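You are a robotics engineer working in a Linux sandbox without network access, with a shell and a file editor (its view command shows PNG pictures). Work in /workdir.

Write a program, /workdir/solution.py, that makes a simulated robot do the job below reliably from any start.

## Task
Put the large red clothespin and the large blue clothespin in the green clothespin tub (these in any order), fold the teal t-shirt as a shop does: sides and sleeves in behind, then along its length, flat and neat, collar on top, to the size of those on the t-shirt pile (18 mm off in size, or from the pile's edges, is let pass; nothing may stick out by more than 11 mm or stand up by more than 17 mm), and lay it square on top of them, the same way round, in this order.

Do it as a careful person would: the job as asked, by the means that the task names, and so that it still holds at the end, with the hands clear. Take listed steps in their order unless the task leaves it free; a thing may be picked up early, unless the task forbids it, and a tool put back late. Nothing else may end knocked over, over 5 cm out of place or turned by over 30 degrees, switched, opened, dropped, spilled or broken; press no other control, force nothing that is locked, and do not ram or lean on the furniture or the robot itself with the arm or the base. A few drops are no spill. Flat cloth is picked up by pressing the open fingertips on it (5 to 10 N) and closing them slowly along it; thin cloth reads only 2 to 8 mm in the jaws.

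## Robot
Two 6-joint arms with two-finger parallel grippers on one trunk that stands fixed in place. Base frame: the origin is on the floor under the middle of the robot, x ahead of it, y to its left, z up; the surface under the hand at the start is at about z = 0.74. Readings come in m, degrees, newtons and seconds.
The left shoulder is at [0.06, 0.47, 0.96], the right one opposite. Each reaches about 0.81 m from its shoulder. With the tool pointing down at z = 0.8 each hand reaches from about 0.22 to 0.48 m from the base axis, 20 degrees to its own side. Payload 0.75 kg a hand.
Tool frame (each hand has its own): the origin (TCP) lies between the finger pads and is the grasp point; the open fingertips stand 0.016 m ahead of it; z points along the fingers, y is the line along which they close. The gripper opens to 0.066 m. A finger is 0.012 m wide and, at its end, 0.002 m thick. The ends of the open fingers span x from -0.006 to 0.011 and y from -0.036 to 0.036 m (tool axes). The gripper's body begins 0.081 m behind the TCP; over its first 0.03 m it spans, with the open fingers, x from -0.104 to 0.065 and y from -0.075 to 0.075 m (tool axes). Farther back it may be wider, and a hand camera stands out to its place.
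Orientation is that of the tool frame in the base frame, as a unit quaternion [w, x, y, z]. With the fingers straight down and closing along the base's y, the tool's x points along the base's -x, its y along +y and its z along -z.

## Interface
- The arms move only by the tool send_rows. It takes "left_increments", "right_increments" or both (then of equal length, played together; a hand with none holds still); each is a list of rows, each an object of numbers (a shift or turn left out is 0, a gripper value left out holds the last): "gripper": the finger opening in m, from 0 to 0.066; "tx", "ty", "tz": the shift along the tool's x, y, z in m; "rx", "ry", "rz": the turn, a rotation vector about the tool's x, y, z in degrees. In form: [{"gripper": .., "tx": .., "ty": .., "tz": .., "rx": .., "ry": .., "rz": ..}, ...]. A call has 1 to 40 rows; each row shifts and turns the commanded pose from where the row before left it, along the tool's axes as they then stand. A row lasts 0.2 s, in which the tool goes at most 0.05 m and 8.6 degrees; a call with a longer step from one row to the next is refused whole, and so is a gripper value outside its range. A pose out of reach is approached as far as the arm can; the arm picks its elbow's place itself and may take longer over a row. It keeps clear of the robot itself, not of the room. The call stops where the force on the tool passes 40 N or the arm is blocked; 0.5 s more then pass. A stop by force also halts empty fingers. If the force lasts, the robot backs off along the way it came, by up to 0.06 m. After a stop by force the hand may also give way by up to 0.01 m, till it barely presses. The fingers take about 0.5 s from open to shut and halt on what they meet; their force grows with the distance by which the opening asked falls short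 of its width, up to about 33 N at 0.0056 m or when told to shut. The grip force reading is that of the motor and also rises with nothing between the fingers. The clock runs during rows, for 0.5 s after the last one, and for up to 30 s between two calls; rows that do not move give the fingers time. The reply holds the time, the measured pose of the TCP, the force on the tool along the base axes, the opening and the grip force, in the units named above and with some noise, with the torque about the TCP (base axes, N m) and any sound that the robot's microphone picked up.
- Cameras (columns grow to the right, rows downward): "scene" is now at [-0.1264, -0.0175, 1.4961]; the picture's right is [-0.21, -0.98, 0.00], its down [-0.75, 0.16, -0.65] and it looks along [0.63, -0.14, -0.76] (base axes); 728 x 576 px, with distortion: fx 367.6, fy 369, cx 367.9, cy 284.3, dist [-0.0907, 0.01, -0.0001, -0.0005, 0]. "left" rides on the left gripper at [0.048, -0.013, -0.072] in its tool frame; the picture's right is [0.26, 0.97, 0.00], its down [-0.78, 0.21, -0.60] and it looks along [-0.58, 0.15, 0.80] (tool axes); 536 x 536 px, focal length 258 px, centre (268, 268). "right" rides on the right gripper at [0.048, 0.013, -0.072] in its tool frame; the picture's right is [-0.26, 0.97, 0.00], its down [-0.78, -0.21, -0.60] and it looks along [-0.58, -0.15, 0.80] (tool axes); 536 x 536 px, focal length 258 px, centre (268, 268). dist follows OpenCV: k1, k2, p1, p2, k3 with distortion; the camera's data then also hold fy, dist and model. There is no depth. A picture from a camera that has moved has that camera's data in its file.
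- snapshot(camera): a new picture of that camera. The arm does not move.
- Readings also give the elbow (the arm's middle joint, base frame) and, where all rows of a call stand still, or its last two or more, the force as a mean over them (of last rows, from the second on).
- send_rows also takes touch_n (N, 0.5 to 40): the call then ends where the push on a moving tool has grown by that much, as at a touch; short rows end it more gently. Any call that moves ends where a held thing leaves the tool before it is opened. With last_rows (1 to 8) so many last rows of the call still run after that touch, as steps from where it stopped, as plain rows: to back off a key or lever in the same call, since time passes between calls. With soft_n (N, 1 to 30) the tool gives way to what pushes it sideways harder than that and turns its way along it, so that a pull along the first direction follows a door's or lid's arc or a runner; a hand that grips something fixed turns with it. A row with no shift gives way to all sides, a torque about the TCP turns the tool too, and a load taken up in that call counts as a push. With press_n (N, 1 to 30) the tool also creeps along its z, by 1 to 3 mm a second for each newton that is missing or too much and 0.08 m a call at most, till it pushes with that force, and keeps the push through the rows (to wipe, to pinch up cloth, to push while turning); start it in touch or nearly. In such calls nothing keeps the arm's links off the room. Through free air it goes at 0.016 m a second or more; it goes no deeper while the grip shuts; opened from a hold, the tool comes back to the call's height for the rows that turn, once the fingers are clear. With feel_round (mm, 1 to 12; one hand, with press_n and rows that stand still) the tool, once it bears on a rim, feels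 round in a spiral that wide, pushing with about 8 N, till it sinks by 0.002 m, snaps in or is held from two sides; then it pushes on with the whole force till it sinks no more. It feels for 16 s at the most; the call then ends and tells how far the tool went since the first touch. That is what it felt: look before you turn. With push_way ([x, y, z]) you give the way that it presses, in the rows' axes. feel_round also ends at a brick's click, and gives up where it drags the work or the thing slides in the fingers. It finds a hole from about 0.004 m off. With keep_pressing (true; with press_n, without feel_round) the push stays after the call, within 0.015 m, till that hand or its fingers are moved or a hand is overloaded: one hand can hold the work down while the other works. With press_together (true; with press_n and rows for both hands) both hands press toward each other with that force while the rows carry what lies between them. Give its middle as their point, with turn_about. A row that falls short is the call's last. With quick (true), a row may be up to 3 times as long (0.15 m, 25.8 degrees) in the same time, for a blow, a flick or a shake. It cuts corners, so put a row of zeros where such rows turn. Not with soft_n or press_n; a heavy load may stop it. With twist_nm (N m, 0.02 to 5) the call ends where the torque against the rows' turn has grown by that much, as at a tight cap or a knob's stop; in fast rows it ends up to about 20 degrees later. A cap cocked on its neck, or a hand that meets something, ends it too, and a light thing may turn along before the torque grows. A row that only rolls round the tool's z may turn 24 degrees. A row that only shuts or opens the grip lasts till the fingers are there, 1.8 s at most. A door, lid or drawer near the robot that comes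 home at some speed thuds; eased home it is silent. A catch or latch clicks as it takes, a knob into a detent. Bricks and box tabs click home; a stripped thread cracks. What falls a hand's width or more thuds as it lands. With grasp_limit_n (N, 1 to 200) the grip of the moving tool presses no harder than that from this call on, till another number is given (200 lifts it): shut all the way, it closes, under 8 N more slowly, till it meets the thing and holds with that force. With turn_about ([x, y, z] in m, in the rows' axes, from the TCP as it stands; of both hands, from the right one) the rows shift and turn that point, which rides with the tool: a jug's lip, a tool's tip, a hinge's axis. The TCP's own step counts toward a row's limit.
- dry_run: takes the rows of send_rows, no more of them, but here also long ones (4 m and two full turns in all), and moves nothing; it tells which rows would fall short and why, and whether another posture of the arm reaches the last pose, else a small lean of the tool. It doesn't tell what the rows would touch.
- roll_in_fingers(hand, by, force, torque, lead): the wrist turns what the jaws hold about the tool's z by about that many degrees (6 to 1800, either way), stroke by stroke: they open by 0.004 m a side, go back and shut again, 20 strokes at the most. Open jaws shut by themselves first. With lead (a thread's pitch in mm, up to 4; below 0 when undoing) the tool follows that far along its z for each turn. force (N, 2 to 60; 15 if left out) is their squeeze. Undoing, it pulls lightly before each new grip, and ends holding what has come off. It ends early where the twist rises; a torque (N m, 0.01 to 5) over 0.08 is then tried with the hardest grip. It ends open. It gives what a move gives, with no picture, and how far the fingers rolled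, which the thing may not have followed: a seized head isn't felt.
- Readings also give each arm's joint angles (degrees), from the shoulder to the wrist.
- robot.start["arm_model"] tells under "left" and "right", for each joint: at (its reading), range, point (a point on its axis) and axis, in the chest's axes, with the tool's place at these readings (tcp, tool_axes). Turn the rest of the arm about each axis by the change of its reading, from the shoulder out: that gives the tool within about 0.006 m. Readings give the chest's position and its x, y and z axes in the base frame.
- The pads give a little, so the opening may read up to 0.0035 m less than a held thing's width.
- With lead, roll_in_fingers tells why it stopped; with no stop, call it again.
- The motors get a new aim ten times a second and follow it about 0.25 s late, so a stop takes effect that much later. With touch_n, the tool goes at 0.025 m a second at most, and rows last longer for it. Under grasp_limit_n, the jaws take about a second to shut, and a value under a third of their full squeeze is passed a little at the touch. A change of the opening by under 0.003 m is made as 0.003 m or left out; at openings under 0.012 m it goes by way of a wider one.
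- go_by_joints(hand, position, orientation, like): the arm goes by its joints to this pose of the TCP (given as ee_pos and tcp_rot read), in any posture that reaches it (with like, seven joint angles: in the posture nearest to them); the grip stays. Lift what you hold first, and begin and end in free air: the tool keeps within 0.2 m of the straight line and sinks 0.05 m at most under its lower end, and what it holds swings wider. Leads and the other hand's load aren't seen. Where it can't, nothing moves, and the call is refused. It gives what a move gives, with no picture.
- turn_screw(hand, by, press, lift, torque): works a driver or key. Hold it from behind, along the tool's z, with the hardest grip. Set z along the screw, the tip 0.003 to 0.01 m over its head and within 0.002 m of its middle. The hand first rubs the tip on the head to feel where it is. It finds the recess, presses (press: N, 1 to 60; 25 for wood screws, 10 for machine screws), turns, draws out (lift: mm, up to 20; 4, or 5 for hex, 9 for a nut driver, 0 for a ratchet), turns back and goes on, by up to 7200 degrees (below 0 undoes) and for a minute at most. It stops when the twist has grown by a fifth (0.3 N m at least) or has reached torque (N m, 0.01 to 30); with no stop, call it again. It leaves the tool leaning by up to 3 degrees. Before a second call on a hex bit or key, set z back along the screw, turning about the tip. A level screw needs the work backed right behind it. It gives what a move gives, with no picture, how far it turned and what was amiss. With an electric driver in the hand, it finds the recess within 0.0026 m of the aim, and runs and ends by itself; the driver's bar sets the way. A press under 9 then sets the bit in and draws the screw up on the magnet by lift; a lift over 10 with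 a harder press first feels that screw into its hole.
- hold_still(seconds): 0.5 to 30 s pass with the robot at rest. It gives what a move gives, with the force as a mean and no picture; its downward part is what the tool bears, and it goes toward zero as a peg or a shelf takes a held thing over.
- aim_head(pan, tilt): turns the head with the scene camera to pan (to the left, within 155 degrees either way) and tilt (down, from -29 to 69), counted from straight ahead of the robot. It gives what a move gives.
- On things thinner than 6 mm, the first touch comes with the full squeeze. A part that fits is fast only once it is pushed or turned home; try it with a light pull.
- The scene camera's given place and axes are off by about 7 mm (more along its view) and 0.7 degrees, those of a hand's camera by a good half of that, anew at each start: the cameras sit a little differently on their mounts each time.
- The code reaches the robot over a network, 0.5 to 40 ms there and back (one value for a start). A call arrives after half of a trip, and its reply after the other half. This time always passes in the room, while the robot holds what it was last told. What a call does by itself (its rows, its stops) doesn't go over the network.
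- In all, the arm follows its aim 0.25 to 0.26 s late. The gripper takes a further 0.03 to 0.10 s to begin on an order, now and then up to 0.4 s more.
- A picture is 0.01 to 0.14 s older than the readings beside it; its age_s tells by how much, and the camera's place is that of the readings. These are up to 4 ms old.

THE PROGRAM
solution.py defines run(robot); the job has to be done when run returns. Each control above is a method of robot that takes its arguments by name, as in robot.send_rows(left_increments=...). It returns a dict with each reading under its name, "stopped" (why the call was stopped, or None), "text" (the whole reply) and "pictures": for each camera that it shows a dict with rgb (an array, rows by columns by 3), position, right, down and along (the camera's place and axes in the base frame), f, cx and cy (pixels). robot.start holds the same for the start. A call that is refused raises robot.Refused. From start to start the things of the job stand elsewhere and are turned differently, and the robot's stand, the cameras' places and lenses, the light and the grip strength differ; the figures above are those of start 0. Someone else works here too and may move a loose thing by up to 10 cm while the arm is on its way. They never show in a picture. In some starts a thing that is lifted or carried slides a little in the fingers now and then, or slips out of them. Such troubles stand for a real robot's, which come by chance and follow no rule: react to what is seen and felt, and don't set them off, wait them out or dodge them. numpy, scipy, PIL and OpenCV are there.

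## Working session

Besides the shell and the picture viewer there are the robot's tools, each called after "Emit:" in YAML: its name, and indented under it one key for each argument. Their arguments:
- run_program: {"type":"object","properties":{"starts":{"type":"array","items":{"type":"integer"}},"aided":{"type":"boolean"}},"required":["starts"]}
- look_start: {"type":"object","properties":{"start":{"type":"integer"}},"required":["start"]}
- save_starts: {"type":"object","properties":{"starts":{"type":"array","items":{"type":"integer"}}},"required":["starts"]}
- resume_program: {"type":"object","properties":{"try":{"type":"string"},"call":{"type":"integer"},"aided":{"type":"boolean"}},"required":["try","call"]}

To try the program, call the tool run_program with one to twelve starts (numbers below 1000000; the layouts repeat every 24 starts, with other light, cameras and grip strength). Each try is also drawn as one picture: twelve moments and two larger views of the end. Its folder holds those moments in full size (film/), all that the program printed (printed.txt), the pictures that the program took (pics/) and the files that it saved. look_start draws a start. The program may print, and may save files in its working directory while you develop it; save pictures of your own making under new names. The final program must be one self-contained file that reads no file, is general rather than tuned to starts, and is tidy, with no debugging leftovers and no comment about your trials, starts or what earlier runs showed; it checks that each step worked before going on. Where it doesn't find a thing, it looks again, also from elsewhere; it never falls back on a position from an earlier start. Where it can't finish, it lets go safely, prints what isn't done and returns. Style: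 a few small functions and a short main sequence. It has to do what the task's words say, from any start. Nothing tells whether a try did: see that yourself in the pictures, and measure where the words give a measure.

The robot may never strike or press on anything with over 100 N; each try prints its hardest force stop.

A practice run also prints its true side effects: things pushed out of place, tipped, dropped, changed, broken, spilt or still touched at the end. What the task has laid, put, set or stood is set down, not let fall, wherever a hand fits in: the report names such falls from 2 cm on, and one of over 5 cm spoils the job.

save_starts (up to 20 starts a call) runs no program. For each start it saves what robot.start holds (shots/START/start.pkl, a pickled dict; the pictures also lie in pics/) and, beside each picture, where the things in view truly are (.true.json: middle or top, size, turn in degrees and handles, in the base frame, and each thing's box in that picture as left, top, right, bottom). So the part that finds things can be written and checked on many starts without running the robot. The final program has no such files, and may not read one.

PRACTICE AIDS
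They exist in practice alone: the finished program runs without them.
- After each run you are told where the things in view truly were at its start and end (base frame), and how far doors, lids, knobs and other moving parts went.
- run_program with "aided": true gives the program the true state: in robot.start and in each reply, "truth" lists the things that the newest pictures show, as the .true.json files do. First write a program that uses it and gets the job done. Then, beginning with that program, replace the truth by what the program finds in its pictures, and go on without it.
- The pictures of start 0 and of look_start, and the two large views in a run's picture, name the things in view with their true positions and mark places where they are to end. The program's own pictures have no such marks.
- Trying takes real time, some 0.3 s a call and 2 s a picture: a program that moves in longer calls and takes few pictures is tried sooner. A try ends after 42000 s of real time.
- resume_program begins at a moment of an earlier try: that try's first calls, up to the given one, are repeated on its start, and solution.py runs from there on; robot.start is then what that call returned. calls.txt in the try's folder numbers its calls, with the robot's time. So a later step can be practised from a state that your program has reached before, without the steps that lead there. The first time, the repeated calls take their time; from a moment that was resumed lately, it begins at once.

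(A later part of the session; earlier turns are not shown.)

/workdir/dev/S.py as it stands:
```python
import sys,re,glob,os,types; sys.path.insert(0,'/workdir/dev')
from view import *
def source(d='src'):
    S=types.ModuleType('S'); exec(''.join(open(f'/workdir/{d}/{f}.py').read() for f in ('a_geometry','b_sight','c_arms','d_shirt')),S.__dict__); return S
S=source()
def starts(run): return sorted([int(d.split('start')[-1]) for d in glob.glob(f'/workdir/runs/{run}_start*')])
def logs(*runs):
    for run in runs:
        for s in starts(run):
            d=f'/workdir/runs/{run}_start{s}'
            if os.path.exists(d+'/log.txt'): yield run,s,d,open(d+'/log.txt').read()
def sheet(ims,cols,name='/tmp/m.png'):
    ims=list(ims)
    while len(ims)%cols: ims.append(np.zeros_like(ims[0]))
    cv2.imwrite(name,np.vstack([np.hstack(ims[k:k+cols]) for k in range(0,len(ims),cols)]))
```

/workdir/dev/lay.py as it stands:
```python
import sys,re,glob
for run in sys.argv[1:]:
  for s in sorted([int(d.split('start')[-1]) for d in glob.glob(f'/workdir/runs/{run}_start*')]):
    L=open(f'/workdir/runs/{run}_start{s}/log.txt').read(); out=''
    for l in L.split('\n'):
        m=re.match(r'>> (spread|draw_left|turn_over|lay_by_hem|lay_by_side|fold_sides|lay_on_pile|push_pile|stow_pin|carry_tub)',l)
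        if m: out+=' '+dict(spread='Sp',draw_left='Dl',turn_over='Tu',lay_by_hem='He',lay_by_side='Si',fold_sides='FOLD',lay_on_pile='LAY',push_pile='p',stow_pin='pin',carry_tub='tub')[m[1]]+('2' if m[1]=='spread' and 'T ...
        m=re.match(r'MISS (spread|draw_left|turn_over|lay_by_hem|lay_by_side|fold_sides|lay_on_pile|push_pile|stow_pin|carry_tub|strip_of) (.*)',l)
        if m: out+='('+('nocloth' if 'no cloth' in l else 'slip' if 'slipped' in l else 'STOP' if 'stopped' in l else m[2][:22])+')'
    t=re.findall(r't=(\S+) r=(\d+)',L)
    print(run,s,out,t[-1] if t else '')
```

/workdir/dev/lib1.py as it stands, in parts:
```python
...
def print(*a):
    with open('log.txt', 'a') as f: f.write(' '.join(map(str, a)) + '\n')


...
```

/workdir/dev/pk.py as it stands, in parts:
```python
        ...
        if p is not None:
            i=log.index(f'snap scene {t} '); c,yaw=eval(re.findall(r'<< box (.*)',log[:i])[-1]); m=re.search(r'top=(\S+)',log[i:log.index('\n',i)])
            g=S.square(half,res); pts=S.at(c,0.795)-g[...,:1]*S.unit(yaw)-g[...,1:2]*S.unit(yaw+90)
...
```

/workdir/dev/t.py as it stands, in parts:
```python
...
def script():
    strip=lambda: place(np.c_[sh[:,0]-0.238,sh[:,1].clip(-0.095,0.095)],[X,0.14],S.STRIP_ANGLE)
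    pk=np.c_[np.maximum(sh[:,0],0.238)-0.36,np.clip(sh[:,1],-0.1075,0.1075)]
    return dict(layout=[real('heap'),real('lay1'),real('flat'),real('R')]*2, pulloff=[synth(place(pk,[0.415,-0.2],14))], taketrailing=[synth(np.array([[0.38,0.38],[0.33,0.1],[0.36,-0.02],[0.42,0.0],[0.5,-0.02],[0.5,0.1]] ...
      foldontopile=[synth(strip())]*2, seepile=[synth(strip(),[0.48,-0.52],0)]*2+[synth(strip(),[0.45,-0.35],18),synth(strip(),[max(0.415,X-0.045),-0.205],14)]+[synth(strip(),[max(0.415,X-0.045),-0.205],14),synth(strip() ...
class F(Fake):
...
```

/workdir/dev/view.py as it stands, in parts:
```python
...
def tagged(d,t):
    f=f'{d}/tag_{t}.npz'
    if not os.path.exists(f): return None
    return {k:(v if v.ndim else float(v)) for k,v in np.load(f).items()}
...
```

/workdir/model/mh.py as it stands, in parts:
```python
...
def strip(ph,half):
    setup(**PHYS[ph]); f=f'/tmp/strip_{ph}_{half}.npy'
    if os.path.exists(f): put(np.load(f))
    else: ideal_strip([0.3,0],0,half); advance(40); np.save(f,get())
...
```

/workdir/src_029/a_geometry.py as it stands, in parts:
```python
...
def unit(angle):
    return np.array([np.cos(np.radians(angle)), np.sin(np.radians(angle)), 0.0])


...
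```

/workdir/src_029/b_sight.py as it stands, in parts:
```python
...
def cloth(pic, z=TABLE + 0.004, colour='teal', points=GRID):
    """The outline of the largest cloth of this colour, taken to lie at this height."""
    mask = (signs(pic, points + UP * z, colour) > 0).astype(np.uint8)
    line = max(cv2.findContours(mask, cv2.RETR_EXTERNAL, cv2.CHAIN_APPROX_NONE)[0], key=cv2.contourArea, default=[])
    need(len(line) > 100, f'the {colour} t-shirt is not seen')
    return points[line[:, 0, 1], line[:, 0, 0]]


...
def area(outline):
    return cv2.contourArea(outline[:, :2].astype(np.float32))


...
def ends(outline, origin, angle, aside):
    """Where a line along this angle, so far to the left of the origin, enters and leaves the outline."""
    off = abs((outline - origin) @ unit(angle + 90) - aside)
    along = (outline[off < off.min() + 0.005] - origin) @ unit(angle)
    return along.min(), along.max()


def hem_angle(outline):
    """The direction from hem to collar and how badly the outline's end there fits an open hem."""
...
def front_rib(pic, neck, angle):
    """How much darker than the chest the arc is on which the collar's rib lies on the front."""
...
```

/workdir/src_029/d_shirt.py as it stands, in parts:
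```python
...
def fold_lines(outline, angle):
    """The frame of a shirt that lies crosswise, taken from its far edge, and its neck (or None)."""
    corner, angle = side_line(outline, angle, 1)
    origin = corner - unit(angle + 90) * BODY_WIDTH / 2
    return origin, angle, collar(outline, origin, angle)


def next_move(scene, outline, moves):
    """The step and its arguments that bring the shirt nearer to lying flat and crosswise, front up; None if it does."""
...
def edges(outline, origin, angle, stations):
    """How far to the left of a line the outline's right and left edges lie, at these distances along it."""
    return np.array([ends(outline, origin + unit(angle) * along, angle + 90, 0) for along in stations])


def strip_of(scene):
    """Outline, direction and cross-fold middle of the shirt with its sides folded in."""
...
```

View /tmp/m.png

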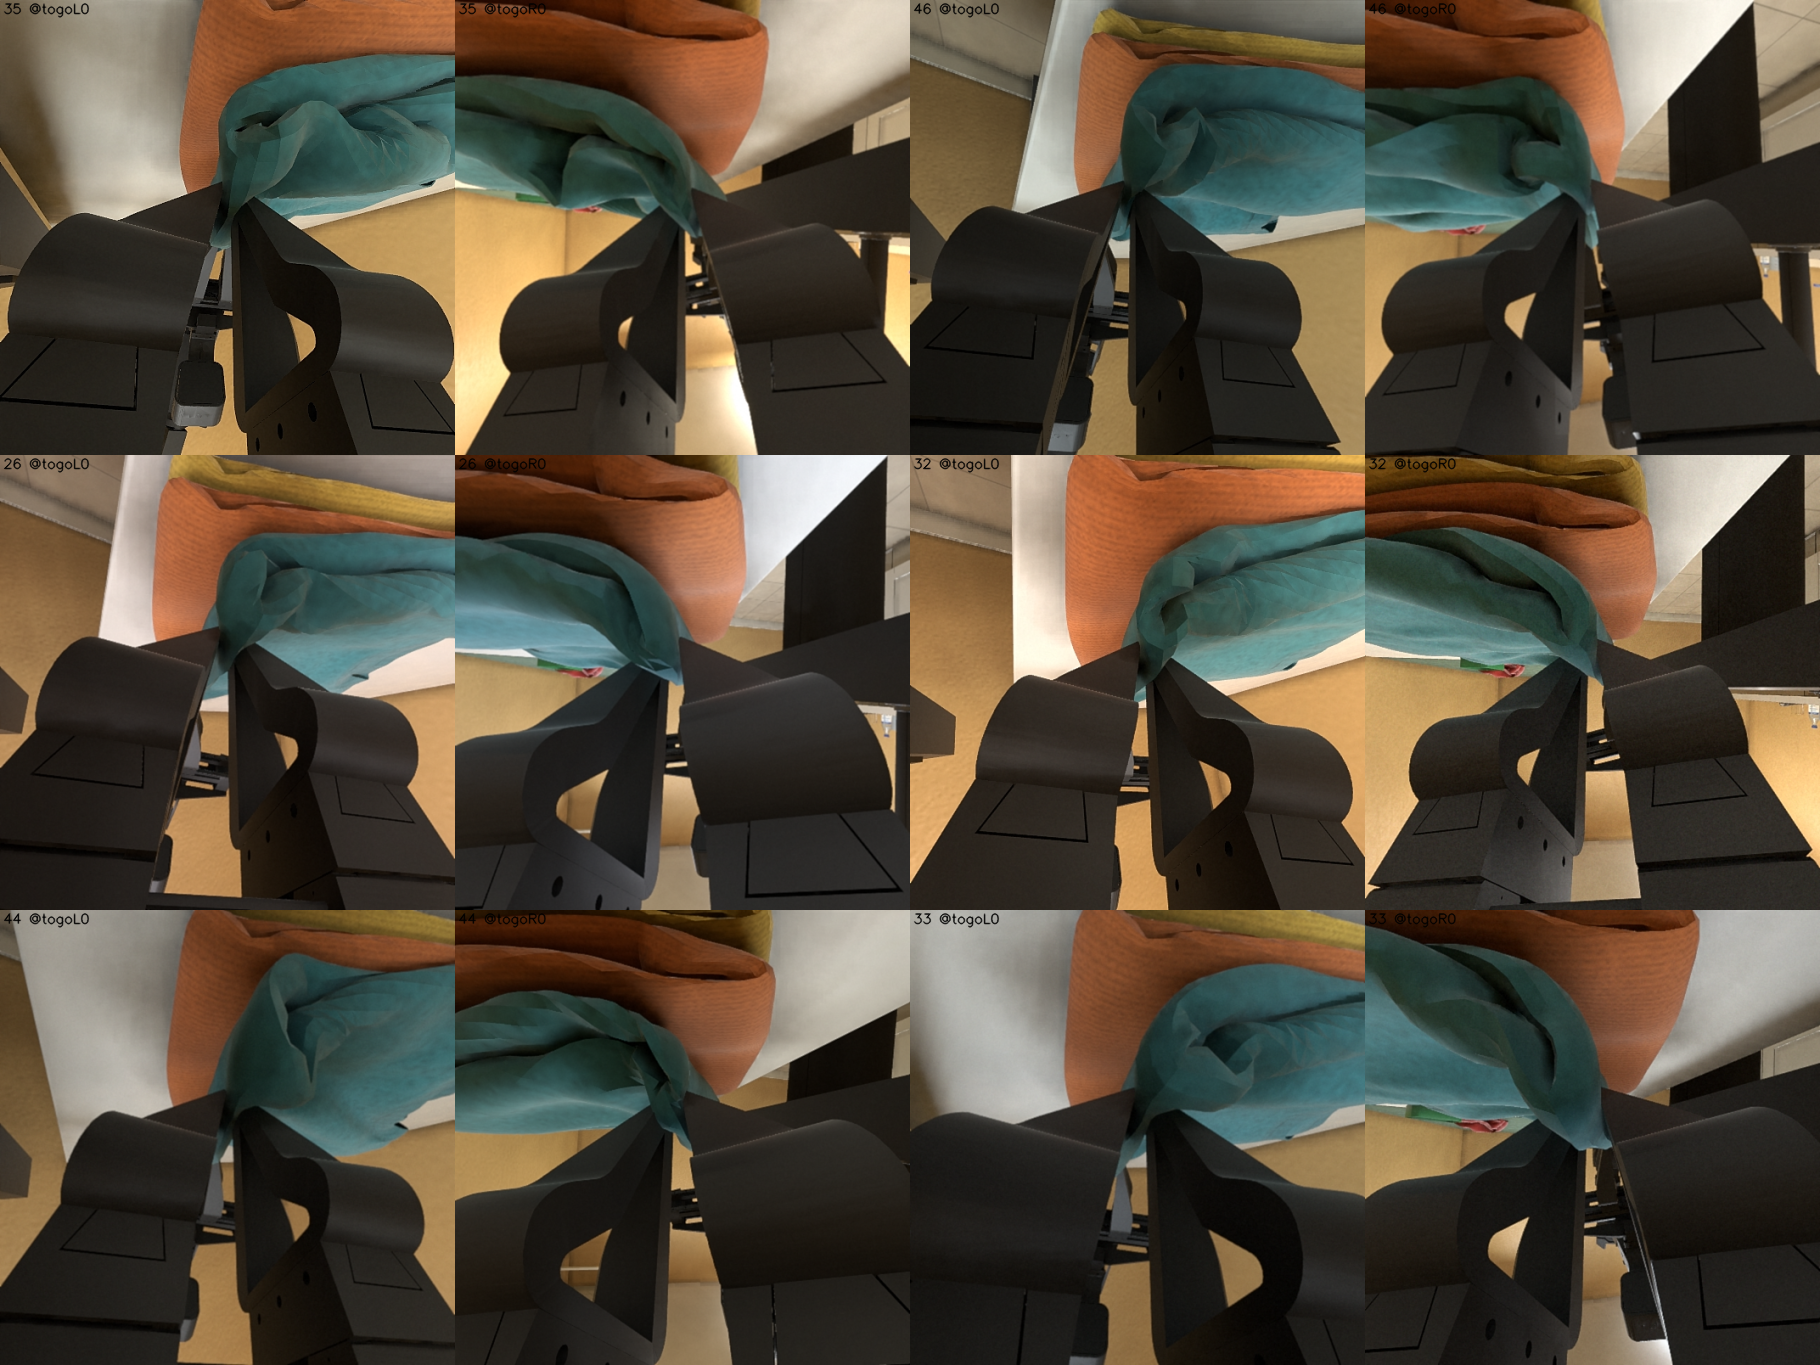

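```bash
cd /workdir && cat > /tmp/s7.py <<'E'
import sys; sys.path.insert(0,'/workdir/dev')
from S import *
for run,s,d,L in logs(*sys.argv[1:]):
    last=None
    for l in L.split('\n'):
        m=re.match(r'>> (spread|turn_over|lay_by_hem|lay_by_side)(.*)',l)
        if m: last=m[1][-4:]+('-' if m[2].endswith('-1]') else '')
        m=re.search(r'snap scene (layout\d+)',l)
        if m and last=='side-':
            p=tagged(d,m[1])
            if p is None: continue
            o=S.cloth(p); a,mis=S.hem_angle(o); size=S.area(o)
            try:
                org,ax,neck=S.fold_lines(o,a)
                x=None if neck is None else (round((neck-org)@S.unit(ax+90)*1000),round((neck-org)@S.unit(ax)*1000),round(float(S.front_rib(p,neck,ax)),3))
            except S.Miss: x='miss'
            mv=S.next_move(p,o,[S.spread])
            print(run,s,m[1],a,round(mis,4),round(size,3),x,mv and mv[0].__name__)
E
python3 /tmp/s7.py 025 027 028 029; COLS=5 python3 dev/view.py 029 31 layout0,taketrailing0,layout1,layout2,layout3,layout4,layout5,layout6,layout7,layout8 0.2 0.8 -0.35 0.45 0.0022
```

```text
025 0 layout3 -81 0.0028 0.162 (5, 481, 0.082) None
025 1 layout3 -87 0.0058 0.167 (-8, 483, 0.094) None
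025 3 layout3 -90 0.0038 0.158 (-4, 473, 0.082) None
025 4 layout3 -87 0.0043 0.162 (1, 477, 0.094) None
025 5 layout3 -90 0.006 0.166 (-4, 481, 0.09) None
025 6 layout3 -87 0.0039 0.161 (-4, 475, 0.084) None
025 7 layout3 -84 0.0061 0.157 (2, 467, 0.032) lay_by_side
025 10 layout3 -87 0.0038 0.162 (5, 479, 0.091) None
025 15 layout3 -78 0.0069 0.168 (-14, 477, 0.09) None
025 16 layout3 -90 0.0035 0.161 (11, 475, 0.095) None
025 17 layout3 -90 0.0049 0.164 (-9, 472, 0.09) None
025 23 layout3 -87 0.0043 0.159 (1, 476, 0.09) None
027 2 layout3 -84 0.0031 0.15 (-8, 463, 0.092) None
027 8 layout3 -87 0.0052 0.159 (-3, 474, 0.081) None
027 9 layout3 -87 0.0054 0.159 (-9, 469, 0.088) None
027 11 layout3 -84 0.0053 0.163 (-1, 476, 0.09) None
027 12 layout3 -87 0.0042 0.16 (-11, 476, 0.091) None
027 13 layout3 -87 0.0047 0.164 (1, 479, 0.088) None
027 14 layout3 -87 0.0038 0.165 (3, 482, 0.084) None
027 18 layout3 -87 0.0049 0.154 (2, 470, 0.089) None
027 19 layout3 -84 0.0031 0.165 (9, 484, 0.087) None
027 20 layout3 -75 0.0163 0.057 None spread
027 20 layout7 -87 0.005 0.167 (9, 485, 0.018) lay_by_side
027 20 layout24 -84 0.0075 0.157 (-28, 494, 0.056) None
027 21 layout3 -84 0.0033 0.149 None lay_by_side
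027 22 layout3 -84 0.0061 0.165 (10, 479, 0.09) None
028 0 layout3 -84 0.0049 0.162 (-12, 474, 0.078) None
028 0 layout4 -33 0.0515 0.025 None spread
028 0 layout7 -93 0.0033 0.153 (-21, 476, 0.014) lay_by_side
028 1 layout3 -84 0.0064 0.171 (-11, 483, 0.09) None
028 1 layout4 -15 0.0435 0.032 None spread
028 1 layout7 -87 0.0053 0.162 (-5, 478, 0.015) lay_by_side
028 3 layout3 -78 0.0053 0.16 (8, 474, 0.077) None
028 3 layout4 -78 0.053 0.025 None spread
028 3 layout11 -87 0.003 0.156 (-4, 473, 0.01) lay_by_side
028 4 layout3 -84 0.0055 0.168 (6, 479, 0.089) None
028 4 layout4 -27 0.0539 0.029 None spread
028 4 layout11 -87 0.0041 0.153 None lay_by_side
028 5 layout3 -84 0.003 0.168 (-9, 481, 0.081) None
028 5 layout4 -210 0.0513 0.027 None spread
028 6 layout3 -180 0.0022 0.169 (-3, 465, 0.08) lay_by_side
028 6 layout4 -84 0.0025 0.158 (-2, 475, 0.085) None
028 6 layout5 -225 0.0456 0.032 None spread
028 7 layout3 -87 0.0051 0.165 (-5, 479, 0.087) None
028 7 layout4 12 0.0264 0.094 None turn_over
028 7 layout8 -90 0.0028 0.154 (3, 479, 0.01) lay_by_side
028 7 layout13 -87 0.0048 0.166 (-9, 466, 0.095) None
028 10 layout3 -90 0.0053 0.165 (-2, 479, 0.092) None
028 10 layout4 -51 0.0525 0.026 None spread
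028 10 layout9 -90 0.003 0.166 (-7, 485, 0.011) lay_by_side
028 15 layout12 -81 0.0076 0.139 None lay_by_side
028 16 layout3 -84 0.0038 0.158 (16, 476, 0.088) None
028 16 layout4 -63 0.0454 0.028 None spread
028 17 layout3 -87 0.0033 0.166 (0, 482, 0.092) None
028 17 layout4 -141 0.0505 0.028 None spread
028 17 layout9 -87 0.0033 0.161 (7, 474, 0.011) lay_by_side
028 23 layout3 -84 0.0035 0.155 (-1, 472, 0.09) None
028 23 layout4 -3 0.0479 0.03 None spread
028 23 layout8 -90 0.0033 0.155 (2, 467, 0.005) lay_by_side
029 6 layout3 -84 0.006 0.156 None lay_by_side
029 26 layout3 -87 0.0041 0.165 (-1, 486, 0.079) None
029 31 layout8 -90 0.002 0.158 (-7, 475, 0.073) None
029 32 layout3 -84 0.0035 0.164 (-8, 480, 0.087) None
029 33 layout3 -84 0.0058 0.168 (-27, 477, 0.091) None
029 35 layout3 -87 0.0062 0.163 (11, 484, 0.087) None
029 36 layout3 -84 0.0049 0.169 (9, 486, 0.087) None
029 41 layout3 -84 0.004 0.163 (-9, 476, 0.073) None
029 42 layout3 -84 0.0039 0.159 (2, 478, 0.08) None
029 44 layout3 -87 0.0084 0.159 (-17, 479, 0.089) None
029 45 layout3 -87 0.0084 0.157 None lay_by_side
029 46 layout3 -84 0.0055 0.162 (6, 465, 0.083) None
```

View /tmp/m.png

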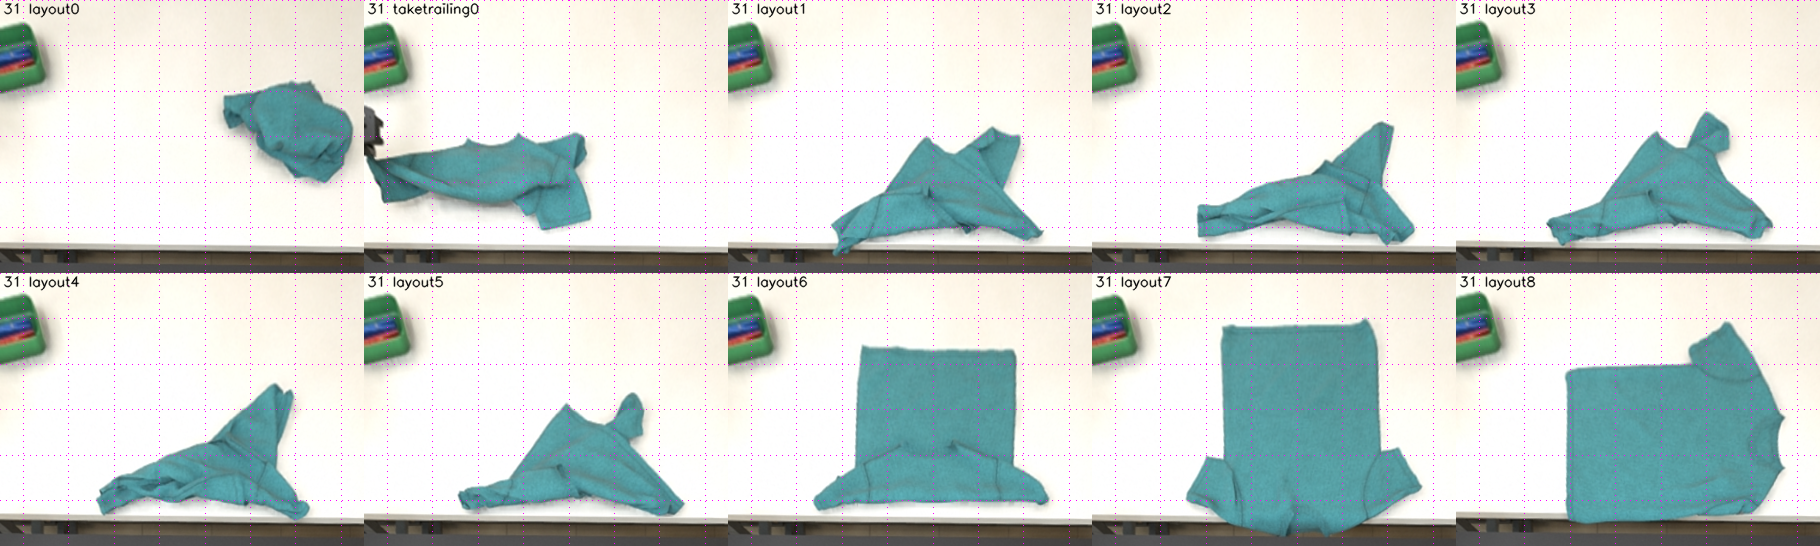

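```bash
cd /workdir && grep -v '!!\|PILE' runs/029_start31/log.txt | awk '/snap scene layout0/,/snap scene layout1/' | cut -c1-230; cat > /tmp/s8.py <<'E'
import sys; sys.path.insert(0,'/workdir/dev')
from S import *
for x in ('029_start6','029_start45','027_start21'):
    p=tagged('/workdir/runs/'+x,'layout3'); o=S.cloth(p); a,_=S.hem_angle(o); org,ax,neck=S.fold_lines(o,a)
    print(x,a,ax,[(v,round(S.ends(o,org,ax,v/1000)[1]*1000)) for v in range(-110,91,10)])
E
python3 /tmp/s8.py
```

```text
#43 snap scene layout0 own=[[0.517, -0.226, 0.743], [0.46, -0.202, 0.741], [0.564, -0.047, 0.741], [0.551, -0.266, 0.745]] neck=[0.57, -0.241, 0.742] open=0.22 top=0.819  [0.005 0.001 0.   ]
<< hem_angle [-33, 0.026]
>> spread ['S', 'pic', '[..]']
>> pinch ['pic', {'right': [0.561, -0.061, 0.0]}]
#44 t=67.2 r=96 r [ 0.558 -0.063  0.786] [39 13 11] err=[-1 -1  0] F=[-12.3, -11.0, 1.8] w=0.0437
#45 snap right dragR0 
<< offset [0.009, 0.005, -0.0]
#46 t=69.2 r=142 r [ 0.574 -0.054  0.761] [39 17 14] err=[ 7  4 14] F=[-3.0, -3.1, 7.8] w=0.0069
<< pinch {'right': [0.57, -0.055, 0.0]}
#47 t=71.3 r=195 r [0.45  0.079 0.776] [40 15 21] err=[ 0 -1  1] F=[-8.5, -13.7, 2.6] w=0.0064
#48 t=72.2 r=212 r [0.45  0.079 0.777] [40 15 21] err=[ 0 -1 -1] F=[-7.3, -10.0, 1.4] w=0.0345
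#49 t=75.9 r=238 r [ 0.33  -0.497  0.992] [ 0 -1  1] err=[-1  3 -7] F=[0.6, 1.2, -3.6] w=0.0345
#50 snap scene spread0 own=[[0.51, -0.094, 0.742], [0.442, -0.112, 0.741], [0.429, 0.098, 0.741], [0.558, -0.102, 0.745]] neck=[0.555, -0.067, 0.742] open=0.23 top=0.817  [0.006 0.004 0.   ]
>> pinch ['pic', {'left': [0.467, 0.087, 0.0]}, {'left': -7.394}]
#51 t=79.2 r=241 l [0.468 0.088 0.785] [-7 -1  0] err=[-1  2  2] F=[-9.7, 8.2, 1.9] w=0.0407
#52 snap left spreadL0 
<< offset [-0.003, 0.001, -0.0]
#53 t=81.2 r=269 l [0.471 0.077 0.758] [-8  1 -2] err=[ 5 -9 15] F=[-3.0, 2.8, 12.0] w=0.0016
<< pinch {'left': [0.464, 0.087, 0.0]}
#54 t=87.9 r=380 l [0.379 0.373 0.865] [-7 19 -6] err=[-1 -7  5] F=[0.1, -1.5, 3.3] w=0.0016
#55 snap scene taketrailing0 own=[[0.475, -0.04, 0.742], [0.429, 0.169, 0.742], [0.348, 0.378, 0.809], [0.333, -0.051, 0.745]] neck=[0.478, 0.165, 0.751] open=0.33 top=0.874  [0.005 0.005 0.   ]
>> pinch ['pic', {'right': [0.492, -0.015, 0.0]}]
#56 t=91.5 r=444 r [ 0.49  -0.017  0.787] [46  8  8] err=[-1 -1  2] F=[-11.7, -11.9, 1.9] w=0.0407
#57 snap right taketrailingR0 
<< offset [0.004, -0.002, -0.0]
#58 t=94.0 r=512 r [ 0.497 -0.007  0.76 ] [47  9 10] err=[ 1 10 16] F=[-9.7, -10.2, 10.3] w=0.006
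<< pinch {'right': [0.497, -0.016, 0.0]}
#59 t=102.2 r=719 l [0.281 0.204 0.767] [-14   0   0] err=[ 3 -1 -1] F=[4.2, -4.4, -3.3] w=0.0016
#59 t=102.2 r=719 r [ 0.294 -0.204  0.767] [40  0  0] err=[ 2  2 -1] F=[5.1, 3.8, -2.7] w=0.0032
#60 t=103.1 r=742 l [0.28  0.205 0.768] [-14   0   0] err=[ 2  0 -3] F=[5.2, -4.6, -5.9] w=0.0345
#60 t=103.1 r=742 r [ 0.294 -0.204  0.769] [40  0  0] err=[ 2  1 -2] F=[5.0, 3.7, -5.0] w=0.0352
#61 t=105.6 r=768 l [0.325 0.495 0.992] [ 0 -1 -1] err=[-5 -5 -8] F=[-1.9, -0.7, -3.6] w=0.0345
#61 t=105.6 r=768 r [ 0.325 -0.497  0.993] [ 0 -1  1] err=[-5  3 -7] F=[-2.4, 0.4, -3.2] w=0.0352
#62 snap scene layout1 own=[[0.291, -0.246, 0.756], [0.497, 0.015, 0.751], [0.287, 0.204, 0.754], [0.491, -0.195, 0.742]] neck=[0.312, -0.034, 0.774] open=0.38 top=0.801  [0.006 0.004 0.   ]
029_start6 -84 -85.97427163619905 [(-110, 429), (-100, 436), (-90, 445), (-80, 449), (-70, 448), (-60, 445), (-50, 443), (-40, 444), (-30, 447), (-20, 448), (-10, 450), (0, 455), (10, 460), (20, 463), (30, 465), (40, 461), (50, 456), (60, 453), (70, 450), (80, 446), (90, 443)]
029_start45 -87 -86.76051209458579 [(-110, 414), (-100, 421), (-90, 429), (-80, 436), (-70, 442), (-60, 451), (-50, 455), (-40, 455), (-30, 446), (-20, 441), (-10, 439), (0, 438), (10, 433), (20, 431), (30, 436), (40, 451), (50, 451), (60, 451), (70, 450), (80, 450), (90, 449)]
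027_start21 -84 -85.26635427089901 [(-110, 405), (-100, 407), (-90, 412), (-80, 415), (-70, 416), (-60, 418), (-50, 419), (-40, 422), (-30, 425), (-20, 426), (-10, 427), (0, 425), (10, 418), (20, 421), (30, 430), (40, 437), (50, 437), (60, 436), (70, 435), (80, 434), (90, 433)]
```

```bash
cd /workdir && python3 dev/lay.py 026 027 028 029 | cut -c1-200; for v in 025 027; do echo "=== $v"; grep -h "STRIP_WIDTH, STRIP\|^FAR_FOLD" src_$v/a_geometry.py; python3 - <<E
import re
s=open('/workdir/src_$v/d_shirt.py').read()
for n in ('pressed','nip','take_middle','strip_of'):
    m=re.search(r'^def '+n+r'\(.*?(?=^\S)',s[:]+'\nX',re.S|re.M) if 0 else re.search(r'^def '+n+r'\(.*?\n\n\n',s,re.S|re.M)
    cur=re.search(r'^def '+n+r'\(.*?\n\n\n',open('/workdir/src/d_shirt.py').read(),re.S|re.M)
    if m and m[0]!=cur[0]: print(m[0].strip())
E
done; COLS=6 python3 dev/view.py 029 all taketrailing0 0.2 0.65 -0.2 0.45 0.0022
```

```text
026 0  pin pin tub Sp He Si- FOLD(nocloth) Tu Si Tu Tu Si Si Si Tu Tu He Tu(nocloth) He Tu Tu(nocloth) Tu Sp2 ('532.5', '5384')
026 1  pin pin tub Sp He Si- FOLD(nocloth) Tu Tu Tu(nocloth) Sp2 Tu(STOP) Tu(STOP) Tu(STOP) Sp2 Tu He Si- Si FOLD p p LAY p p tub ('628.9', '6251')
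026 3  pin pin tub Sp He Si- FOLD p p LAY p p tub ('559.3', '5807')
026 4  pin pin tub Sp He Si- FOLD(nocloth) Tu(STOP) Tu Tu Sp2 Tu(STOP) Tu Tu Sp2 Tu(STOP) Tu(STOP) Tu(STOP) Sp2 Tu(STOP) Tu(STOP) Tu(STOP) Sp2(STOP) ('632.0', '6678')
026 5  pin pin tub Sp He Si- FOLD(nocloth) Tu(nocloth) Tu(nocloth) Tu(nocloth) Sp2 Tu(STOP) Tu(STOP) Tu He Si- Si FOLD p p LAY p p tub ('688.4', '6815')
026 6  pin pin tub Sp He Si- FOLD p p p LAY p p p tub ('549.6', '5502')
026 7  pin pin tub Sp He Si- Si Si FOLD(nocloth) Tu(nocloth) Tu Tu Si Si Si Sp2(nocloth) Sp2(nocloth) Sp2 Tu Si(nocloth) Si Si Sp2 Tu(STOP) Tu ('701.4', '7015')
026 10  pin pin tub Sp He Si-(STOP) Si- FOLD p p LAY p p tub ('544.7', '5613')
026 15  pin pin tub Sp He Si- FOLD(nocloth) Tu Tu Tu(nocloth) Sp2 Tu(STOP) Tu He Si- Si FOLD p p LAY p p tub ('692.5', '6714')
026 16  pin pin tub Sp He Si- FOLD(the sides are not fold)(the sides are not fold) Tu Tu(STOP) Tu(STOP) Sp2 Tu He Si- FOLD p p LAY p p tub ('605.4', '6043')
026 17  pin pin tub Sp Sp2 Sp2(STOP) Sp2 Sp2 Tu He Si- Si Si Sp2 Tu Si Tu Tu He Si- Si Si Sp2 Tu Tu He Si- Si FOLD(the sides are not fold)(the sides are not fold) ('851.6', '8175')
026 23  pin pin tub Sp He Si- FOLD(nocloth) Tu Tu Tu(nocloth) Sp2 Tu(STOP) Tu Si(nocloth) Si(nocloth) Si(nocloth) Sp2 Tu(STOP) Tu He Si- FOLD p p LAY p p tub ('739.0', '6623')
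027 2  pin pin tub Sp He Si- FOLD p p p LAY p p p tub ('330.2', '3228')
027 8  pin pin tub Sp He Si- FOLD p p LAY p p tub ('313.8', '3194')
027 9  pin pin tub Sp He Si- FOLD p p p LAY p p p tub ('327.5', '3095')
027 11  pin pin tub Sp He Si- FOLD p p LAY p p tub ('305.8', '3037')
027 12  pin pin tub Sp He Si- FOLD p p LAY p p tub ('278.9', '2556')
027 13  pin pin tub Sp He Si- FOLD p LAY p tub ('261.1', '2486')
027 14  pin pin tub Sp He Si- FOLD p LAY p tub ('265.2', '2699')
027 18  pin pin tub(the tub is not where i) tub Sp He Si- FOLD p p p LAY p p p tub ('387.3', '3306')
027 19  pin pin tub Sp He Si- FOLD p p p LAY p p p tub ('331.8', '3297')
027 20  pin pin tub Sp He Si-(slip) Sp Tu He Si- Si Si Si Sp Tu Si(the hands would meet) Si(STOP) Si(STOP) Si(the hands would meet) Si(the hands would meet) Si(STOP) Si(STOP) Si(STOP) Sp Tu He Si- Si 
027 21  pin pin tub Sp He Si- Si Si FOLD p p LAY p p tub ('332.7', '3173')
027 22  pin pin tub Sp He Si- FOLD p p LAY p p p p p tub ('337.0', '3161')
028 0  pin pin tub Sp He Si- FOLD p p LAY(forced redo) p p Sp He Si- Si FOLD p p LAY p p tub ('626.9', '7669')
028 1  pin pin tub Sp He Si- FOLD p p LAY(forced redo) p p Sp He Si- Si FOLD p p LAY p p tub ('673.8', '8251')
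028 3  pin pin tub Sp He Si- FOLD p p LAY(forced redo) p p Sp Tu Tu Tu Tu He Si- Si Tu tub ('590.8', '7524')
028 4  pin pin tub Sp He Si- FOLD p p LAY(forced redo) p p p p p Sp Tu Si Tu Tu He Si- Si FOLD p p LAY p p p tub ('743.8', '8332')
028 5  pin pin tub Sp He Si- FOLD p p LAY(forced redo) p p Sp Tu FOLD p p LAY p p tub ('636.7', '7917')
028 6  pin pin tub Sp He Si-(STOP) Si- FOLD p p p p p LAY(forced redo) p p p Sp Tu Tu(STOP) Tu Sp Tu Tu Tu tub ('675.5', '8297')
028 7  pin pin tub Sp He Si- FOLD p(STOP) Sp Tu He Si- Si Tu Tu He Si- tub ('384.7', '4435')
028 10  pin pin tub Sp He Si- FOLD p p LAY(forced redo) p p Sp(nocloth) Sp Tu He Si- Si FOLD p p LAY p p tub(the grip is empty) tub ('689.2', '8054')
028 15  pin pin tub Sp(STOP) Sp Tu Tu Tu(nocloth) Sp Tu Sp Tu Tu Si- Si Si Si tub ('434.2', '5713')
028 16  pin pin tub Sp He Si- FOLD p p LAY(STOP) p p Sp Tu Tu Tu Tu Sp(STOP) Tu Tu tub ('494.8', '6323')
028 17  pin pin tub Sp He Si- FOLD p p LAY(forced redo) p p Sp(nocloth) Sp Tu He Si- Si FOLD p p LAY p p tub ('710.6', '8378')
028 23  pin pin tub Sp He Si- FOLD p p LAY(forced redo) p p Sp Tu He Si- Si FOLD p p LAY p p tub(the grip is empty) tub ('677.4', '7805')
029 6  pin pin tub Sp He Si- Si Si FOLD p p p LAY p p p tub ('391.0', '5042')
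029 26  pin pin tub Sp He Si- FOLD p p p LAY p p p tub ('336.1', '3779')
029 31  pin pin tub Sp Tu Tu Tu Tu Sp He Si- FOLD p p p LAY p p p tub ('473.0', '6081')
029 32  pin pin tub Sp He Si- FOLD p p p LAY p p tub ('321.0', '3835')
029 33  pin pin tub Sp He Si- FOLD p p p LAY p p p tub ('348.0', '4229')
029 35  pin pin tub Sp He Si- FOLD p p LAY p p tub ('343.6', '4901')
029 36  pin pin tub Sp He Si- FOLD p p LAY p p tub ('294.4', '3203')
029 41  pin pin tub Sp He Si- FOLD p p LAY p p tub ('314.5', '4121')
029 42  pin pin tub Sp He Si- FOLD p p p LAY p p p tub ('344.0', '4312')
029 44  pin pin tub Sp He Si- FOLD p p LAY p p tub ('317.7', '4003')
029 45  pin pin tub Sp He Si- Si Si FOLD p p p LAY p p tub ('400.6', '5016')
029 46  pin pin tub Sp He Si- FOLD p p p LAY p p p tub ('330.9', '4027')
=== 025
STRIP_WIDTH, STRIP_ANGLE, GRIP_SPAN, BITE = 0.19, -80, 0.086, 0.06
FAR_FOLD = {'left': 0.087, 'right': 0.094}
def nip(arms, poses, opening, least):
    """Presses the open fingertips on the cloth and closes them slowly along it, harder where they catch too little."""
    hands = list(poses)
    for press in (0.012, 0.018, 0.025):
        arms.play(leg(sunk(poses, opening, -0.015), opening), leg(sunk(poses, opening, press - 0.003), step=0.015),
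                  leg(sunk(poses, 0.014, press + 0.003), 0.014, rows=3), leg(sunk(poses, 0, press), 0.0))
        poses = {h: pose for h, pose in poses.items() if arms.width(h) < least}
        if not poses or press > 0.02:
            break
        opening = min(opening + 0.007, 0.066)
        arms.play(leg(sunk(poses, 0, 0), 0.03, rows=2), leg(sunk(poses, opening, -0.03), opening))
    need(all(map(arms.holds, hands)), 'the fingers caught no cloth')
def take_middle(arms, angle, middle):
    """Pinches all layers of the strip on its cross fold, the hands leaning apart to come close together."""
    v = unit(angle + 90)
    for span in np.arange(GRIP_SPAN, 0.14, 0.004):
        poses = {h: straddling(h, at(middle, TABLE) + v * s * span / 2 - unit(radial(h, middle)) * 0.005, angle, 38, 0, (1, 5, 5))
                 for h, s in SIDE.items()}
        if sum(SIDE[h] * (pose[:3] + rot(pose).apply(GRIPPER_CORNER)) for h, pose in poses.items()) @ v > 0.008:
            break
    nip(arms, hover(arms, poses, BITE), BITE, 0.0056)
=== 027
STRIP_WIDTH, STRIP_ANGLE, GRIP_SPAN, BITE = 0.197, -80, 0.1, 0.06
FAR_FOLD = {'left': 0.0905, 'right': 0.0975}
```

View /tmp/m.png

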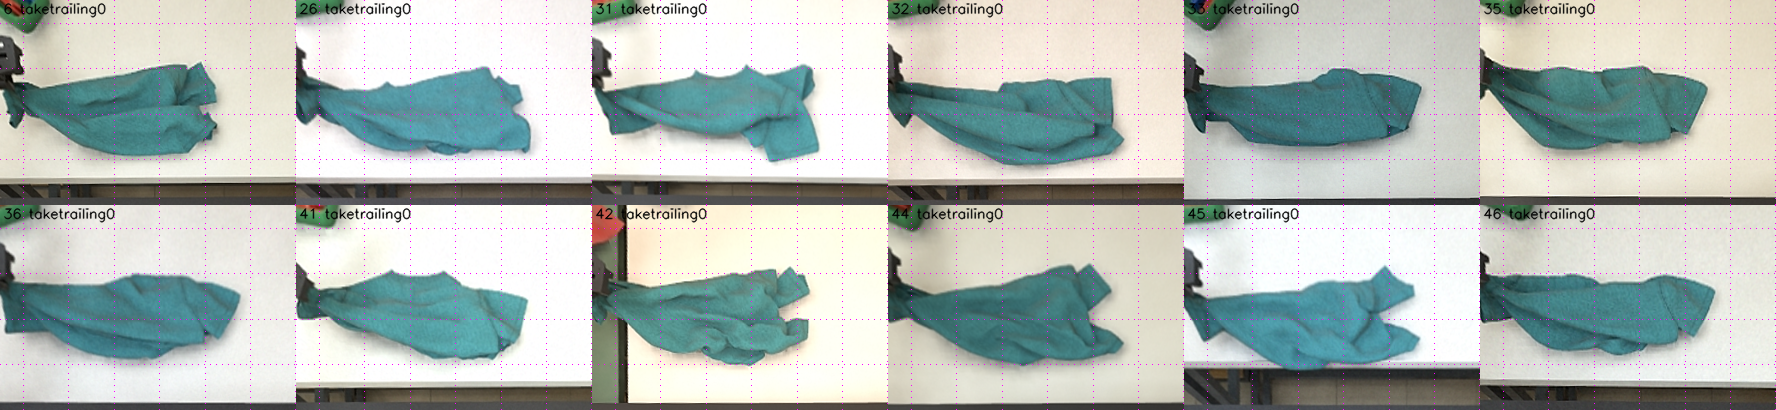

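```bash
cd /workdir && cat > /tmp/s9.py <<'E'
import sys; sys.path.insert(0,'/workdir/dev')
from S import *
A=[]
for run,s,d,L in logs(*sys.argv[1:]):
    for m in re.finditer(r'snap scene (foldontopile\d) own=(\[\[.*?\]\]) neck=(\[.*?\]) open=(\S+) top=(\S+)',L):
        own=np.array(eval(m[2])); neck=np.array(eval(m[3])); p=tagged(d,m[1])
        try: o,a,mid=S.strip_of(p)
        except S.Miss: continue
        v=S.unit(a+90); e=S.edges(o,mid,a,(-0.225,0,0.17))
        hem0=(own[:2].mean(0)-mid)@v-e[0].mean(); neck0=(neck-mid)@v-e[2].mean(); du0=(own[0]-own[1])@S.unit(a)
        rest=L[m.end():]; n=re.search(r'snap scene (\w*end1\w*) own=(\[\[.*?\]\]) neck=(\[.*?\]) open=(\S+) top=(\S+)',rest)
        if not n or 'foldontopile' in rest[:n.start()].replace('PILE foldontopile',''): continue
        part=rest[:n.start()]; c,yaw=eval(re.findall(r'<< box (.*)',part)[-1]); U,V=S.unit(yaw),S.unit(yaw+90)
        own=np.array(eval(n[2]))-c; neck=np.array(eval(n[3]))-c
        ta=list(map(float,re.findall(r'<< tips_aside (\S+)',part)[:2])); retry=len(re.findall(r'w=0.06[56]',part.split('>> take_middle')[1].split('1.0')[0]))
        r=np.array([ta[0]-ta[1],own[:2].mean(0)@V-hem0,neck@V-neck0,own[0]@U,own[1]@U,neck@U,du0])*1000; A.append(r)
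        print(run,s,'ta %.0f hemV %.0f collarV %.0f | H2u %.0f H1u %.0f necku %.0f | strip du %.0f'%tuple(r),'scissor %.0f'%(r[1]-r[2]),n[5])
A=np.array(A); print(np.median(A,0).round(),np.polyfit(A[:,0],A[:,1]-A[:,2],1),np.std(A[:,1]-A[:,2]))
E
python3 /tmp/s9.py 027 028 029
```

```text
027 2 ta 0 hemV -9 collarV -15 | H2u 119 H1u 128 necku 92 | strip du 7 scissor 5 0.817
027 8 ta -13 hemV -31 collarV -7 | H2u 110 H1u 128 necku 106 | strip du 15 scissor -24 0.814
027 9 ta -2 hemV -2 collarV -5 | H2u 114 H1u 131 necku 100 | strip du 13 scissor 3 0.811
027 11 ta 17 hemV 2 collarV 22 | H2u 101 H1u 139 necku 81 | strip du 4 scissor -20 0.815
027 12 ta 9 hemV -17 collarV -36 | H2u 120 H1u 112 necku 89 | strip du 8 scissor 19 0.813
027 13 ta 19 hemV -5 collarV 23 | H2u 111 H1u 131 necku 112 | strip du -8 scissor -27 0.81
027 14 ta -9 hemV -9 collarV -21 | H2u 122 H1u 131 necku 101 | strip du 7 scissor 11 0.811
027 18 ta -2 hemV -8 collarV 9 | H2u 119 H1u 134 necku 98 | strip du 4 scissor -17 0.816
027 19 ta 5 hemV -11 collarV -9 | H2u 124 H1u 89 necku 106 | strip du -8 scissor -1 0.811
027 20 ta 12 hemV 5 collarV 6 | H2u 111 H1u 133 necku 89 | strip du 8 scissor -1 0.824
027 21 ta 11 hemV 0 collarV -3 | H2u 100 H1u 112 necku 101 | strip du -1 scissor 3 0.813
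027 22 ta 27 hemV -13 collarV 13 | H2u 105 H1u 114 necku 99 | strip du -10 scissor -26 0.823
028 0 ta 15 hemV -30 collarV 9 | H2u 124 H1u 115 necku 105 | strip du -2 scissor -39 0.811
028 0 ta 16 hemV -26 collarV 2 | H2u 135 H1u 108 necku 93 | strip du -19 scissor -27 0.818
028 1 ta -10 hemV -2 collarV -1 | H2u 126 H1u 127 necku 110 | strip du -13 scissor -1 0.814
028 1 ta -10 hemV -25 collarV 13 | H2u 94 H1u 126 necku 102 | strip du 24 scissor -38 0.813
028 3 ta -2 hemV 23 collarV -24 | H2u 133 H1u 128 necku 105 | strip du -1 scissor 47 0.811
028 4 ta 28 hemV -18 collarV 24 | H2u 137 H1u 110 necku 96 | strip du -16 scissor -43 0.81
028 4 ta 23 hemV -30 collarV 16 | H2u 110 H1u 99 necku 97 | strip du -9 scissor -45 0.82
028 5 ta 4 hemV 6 collarV -16 | H2u 125 H1u 127 necku 112 | strip du -5 scissor 22 0.812
028 5 ta 6 hemV 36 collarV -6 | H2u 118 H1u 114 necku 99 | strip du -16 scissor 42 0.817
028 6 ta -8 hemV -17 collarV -45 | H2u 120 H1u 145 necku 118 | strip du 2 scissor 29 0.811
028 10 ta -3 hemV -16 collarV -37 | H2u 139 H1u 129 necku 106 | strip du -13 scissor 21 0.815
028 10 ta -2 hemV -18 collarV -0 | H2u 117 H1u 97 necku 100 | strip du -30 scissor -18 0.817
028 17 ta -20 hemV -14 collarV -6 | H2u 129 H1u 122 necku 106 | strip du -0 scissor -8 0.812
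028 17 ta -21 hemV -7 collarV 0 | H2u 121 H1u 106 necku 100 | strip du -9 scissor -7 0.813
028 23 ta 11 hemV -5 collarV 16 | H2u 120 H1u 116 necku 100 | strip du -13 scissor -21 0.812
028 23 ta 12 hemV -5 collarV -4 | H2u 123 H1u 99 necku 110 | strip du -21 scissor -1 0.82
029 6 ta -14 hemV 11 collarV -16 | H2u 129 H1u 109 necku 92 | strip du 1 scissor 27 0.812
029 26 ta -4 hemV 20 collarV -12 | H2u 139 H1u 130 necku 110 | strip du -8 scissor 32 0.812
029 31 ta -10 hemV 23 collarV 7 | H2u 125 H1u 118 necku 109 | strip du -10 scissor 16 0.812
029 32 ta -13 hemV 14 collarV -6 | H2u 133 H1u 123 necku 109 | strip du -6 scissor 19 0.812
029 33 ta 0 hemV -1 collarV -5 | H2u 122 H1u 118 necku 102 | strip du -0 scissor 4 0.812
029 35 ta 20 hemV -2 collarV 30 | H2u 120 H1u 116 necku 87 | strip du -17 scissor -32 0.815
029 36 ta 9 hemV 21 collarV -6 | H2u 133 H1u 121 necku 116 | strip du -17 scissor 26 0.814
029 41 ta -19 hemV 15 collarV -10 | H2u 134 H1u 125 necku 108 | strip du -6 scissor 24 0.813
029 42 ta -4 hemV 5 collarV -16 | H2u 128 H1u 116 necku 107 | strip du -15 scissor 21 0.816
029 44 ta 13 hemV 5 collarV 12 | H2u 117 H1u 103 necku 90 | strip du -7 scissor -7 0.828
029 45 ta 12 hemV 8 collarV 28 | H2u 117 H1u 116 necku 94 | strip du -16 scissor -20 0.826
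029 46 ta 19 hemV 0 collarV -0 | H2u 121 H1u 125 necku 95 | strip du -5 scissor 0 0.815
[  2.  -4.  -3. 121. 120. 101.  -6.] [-0.86984466  1.34247857] 23.948102118605668
```

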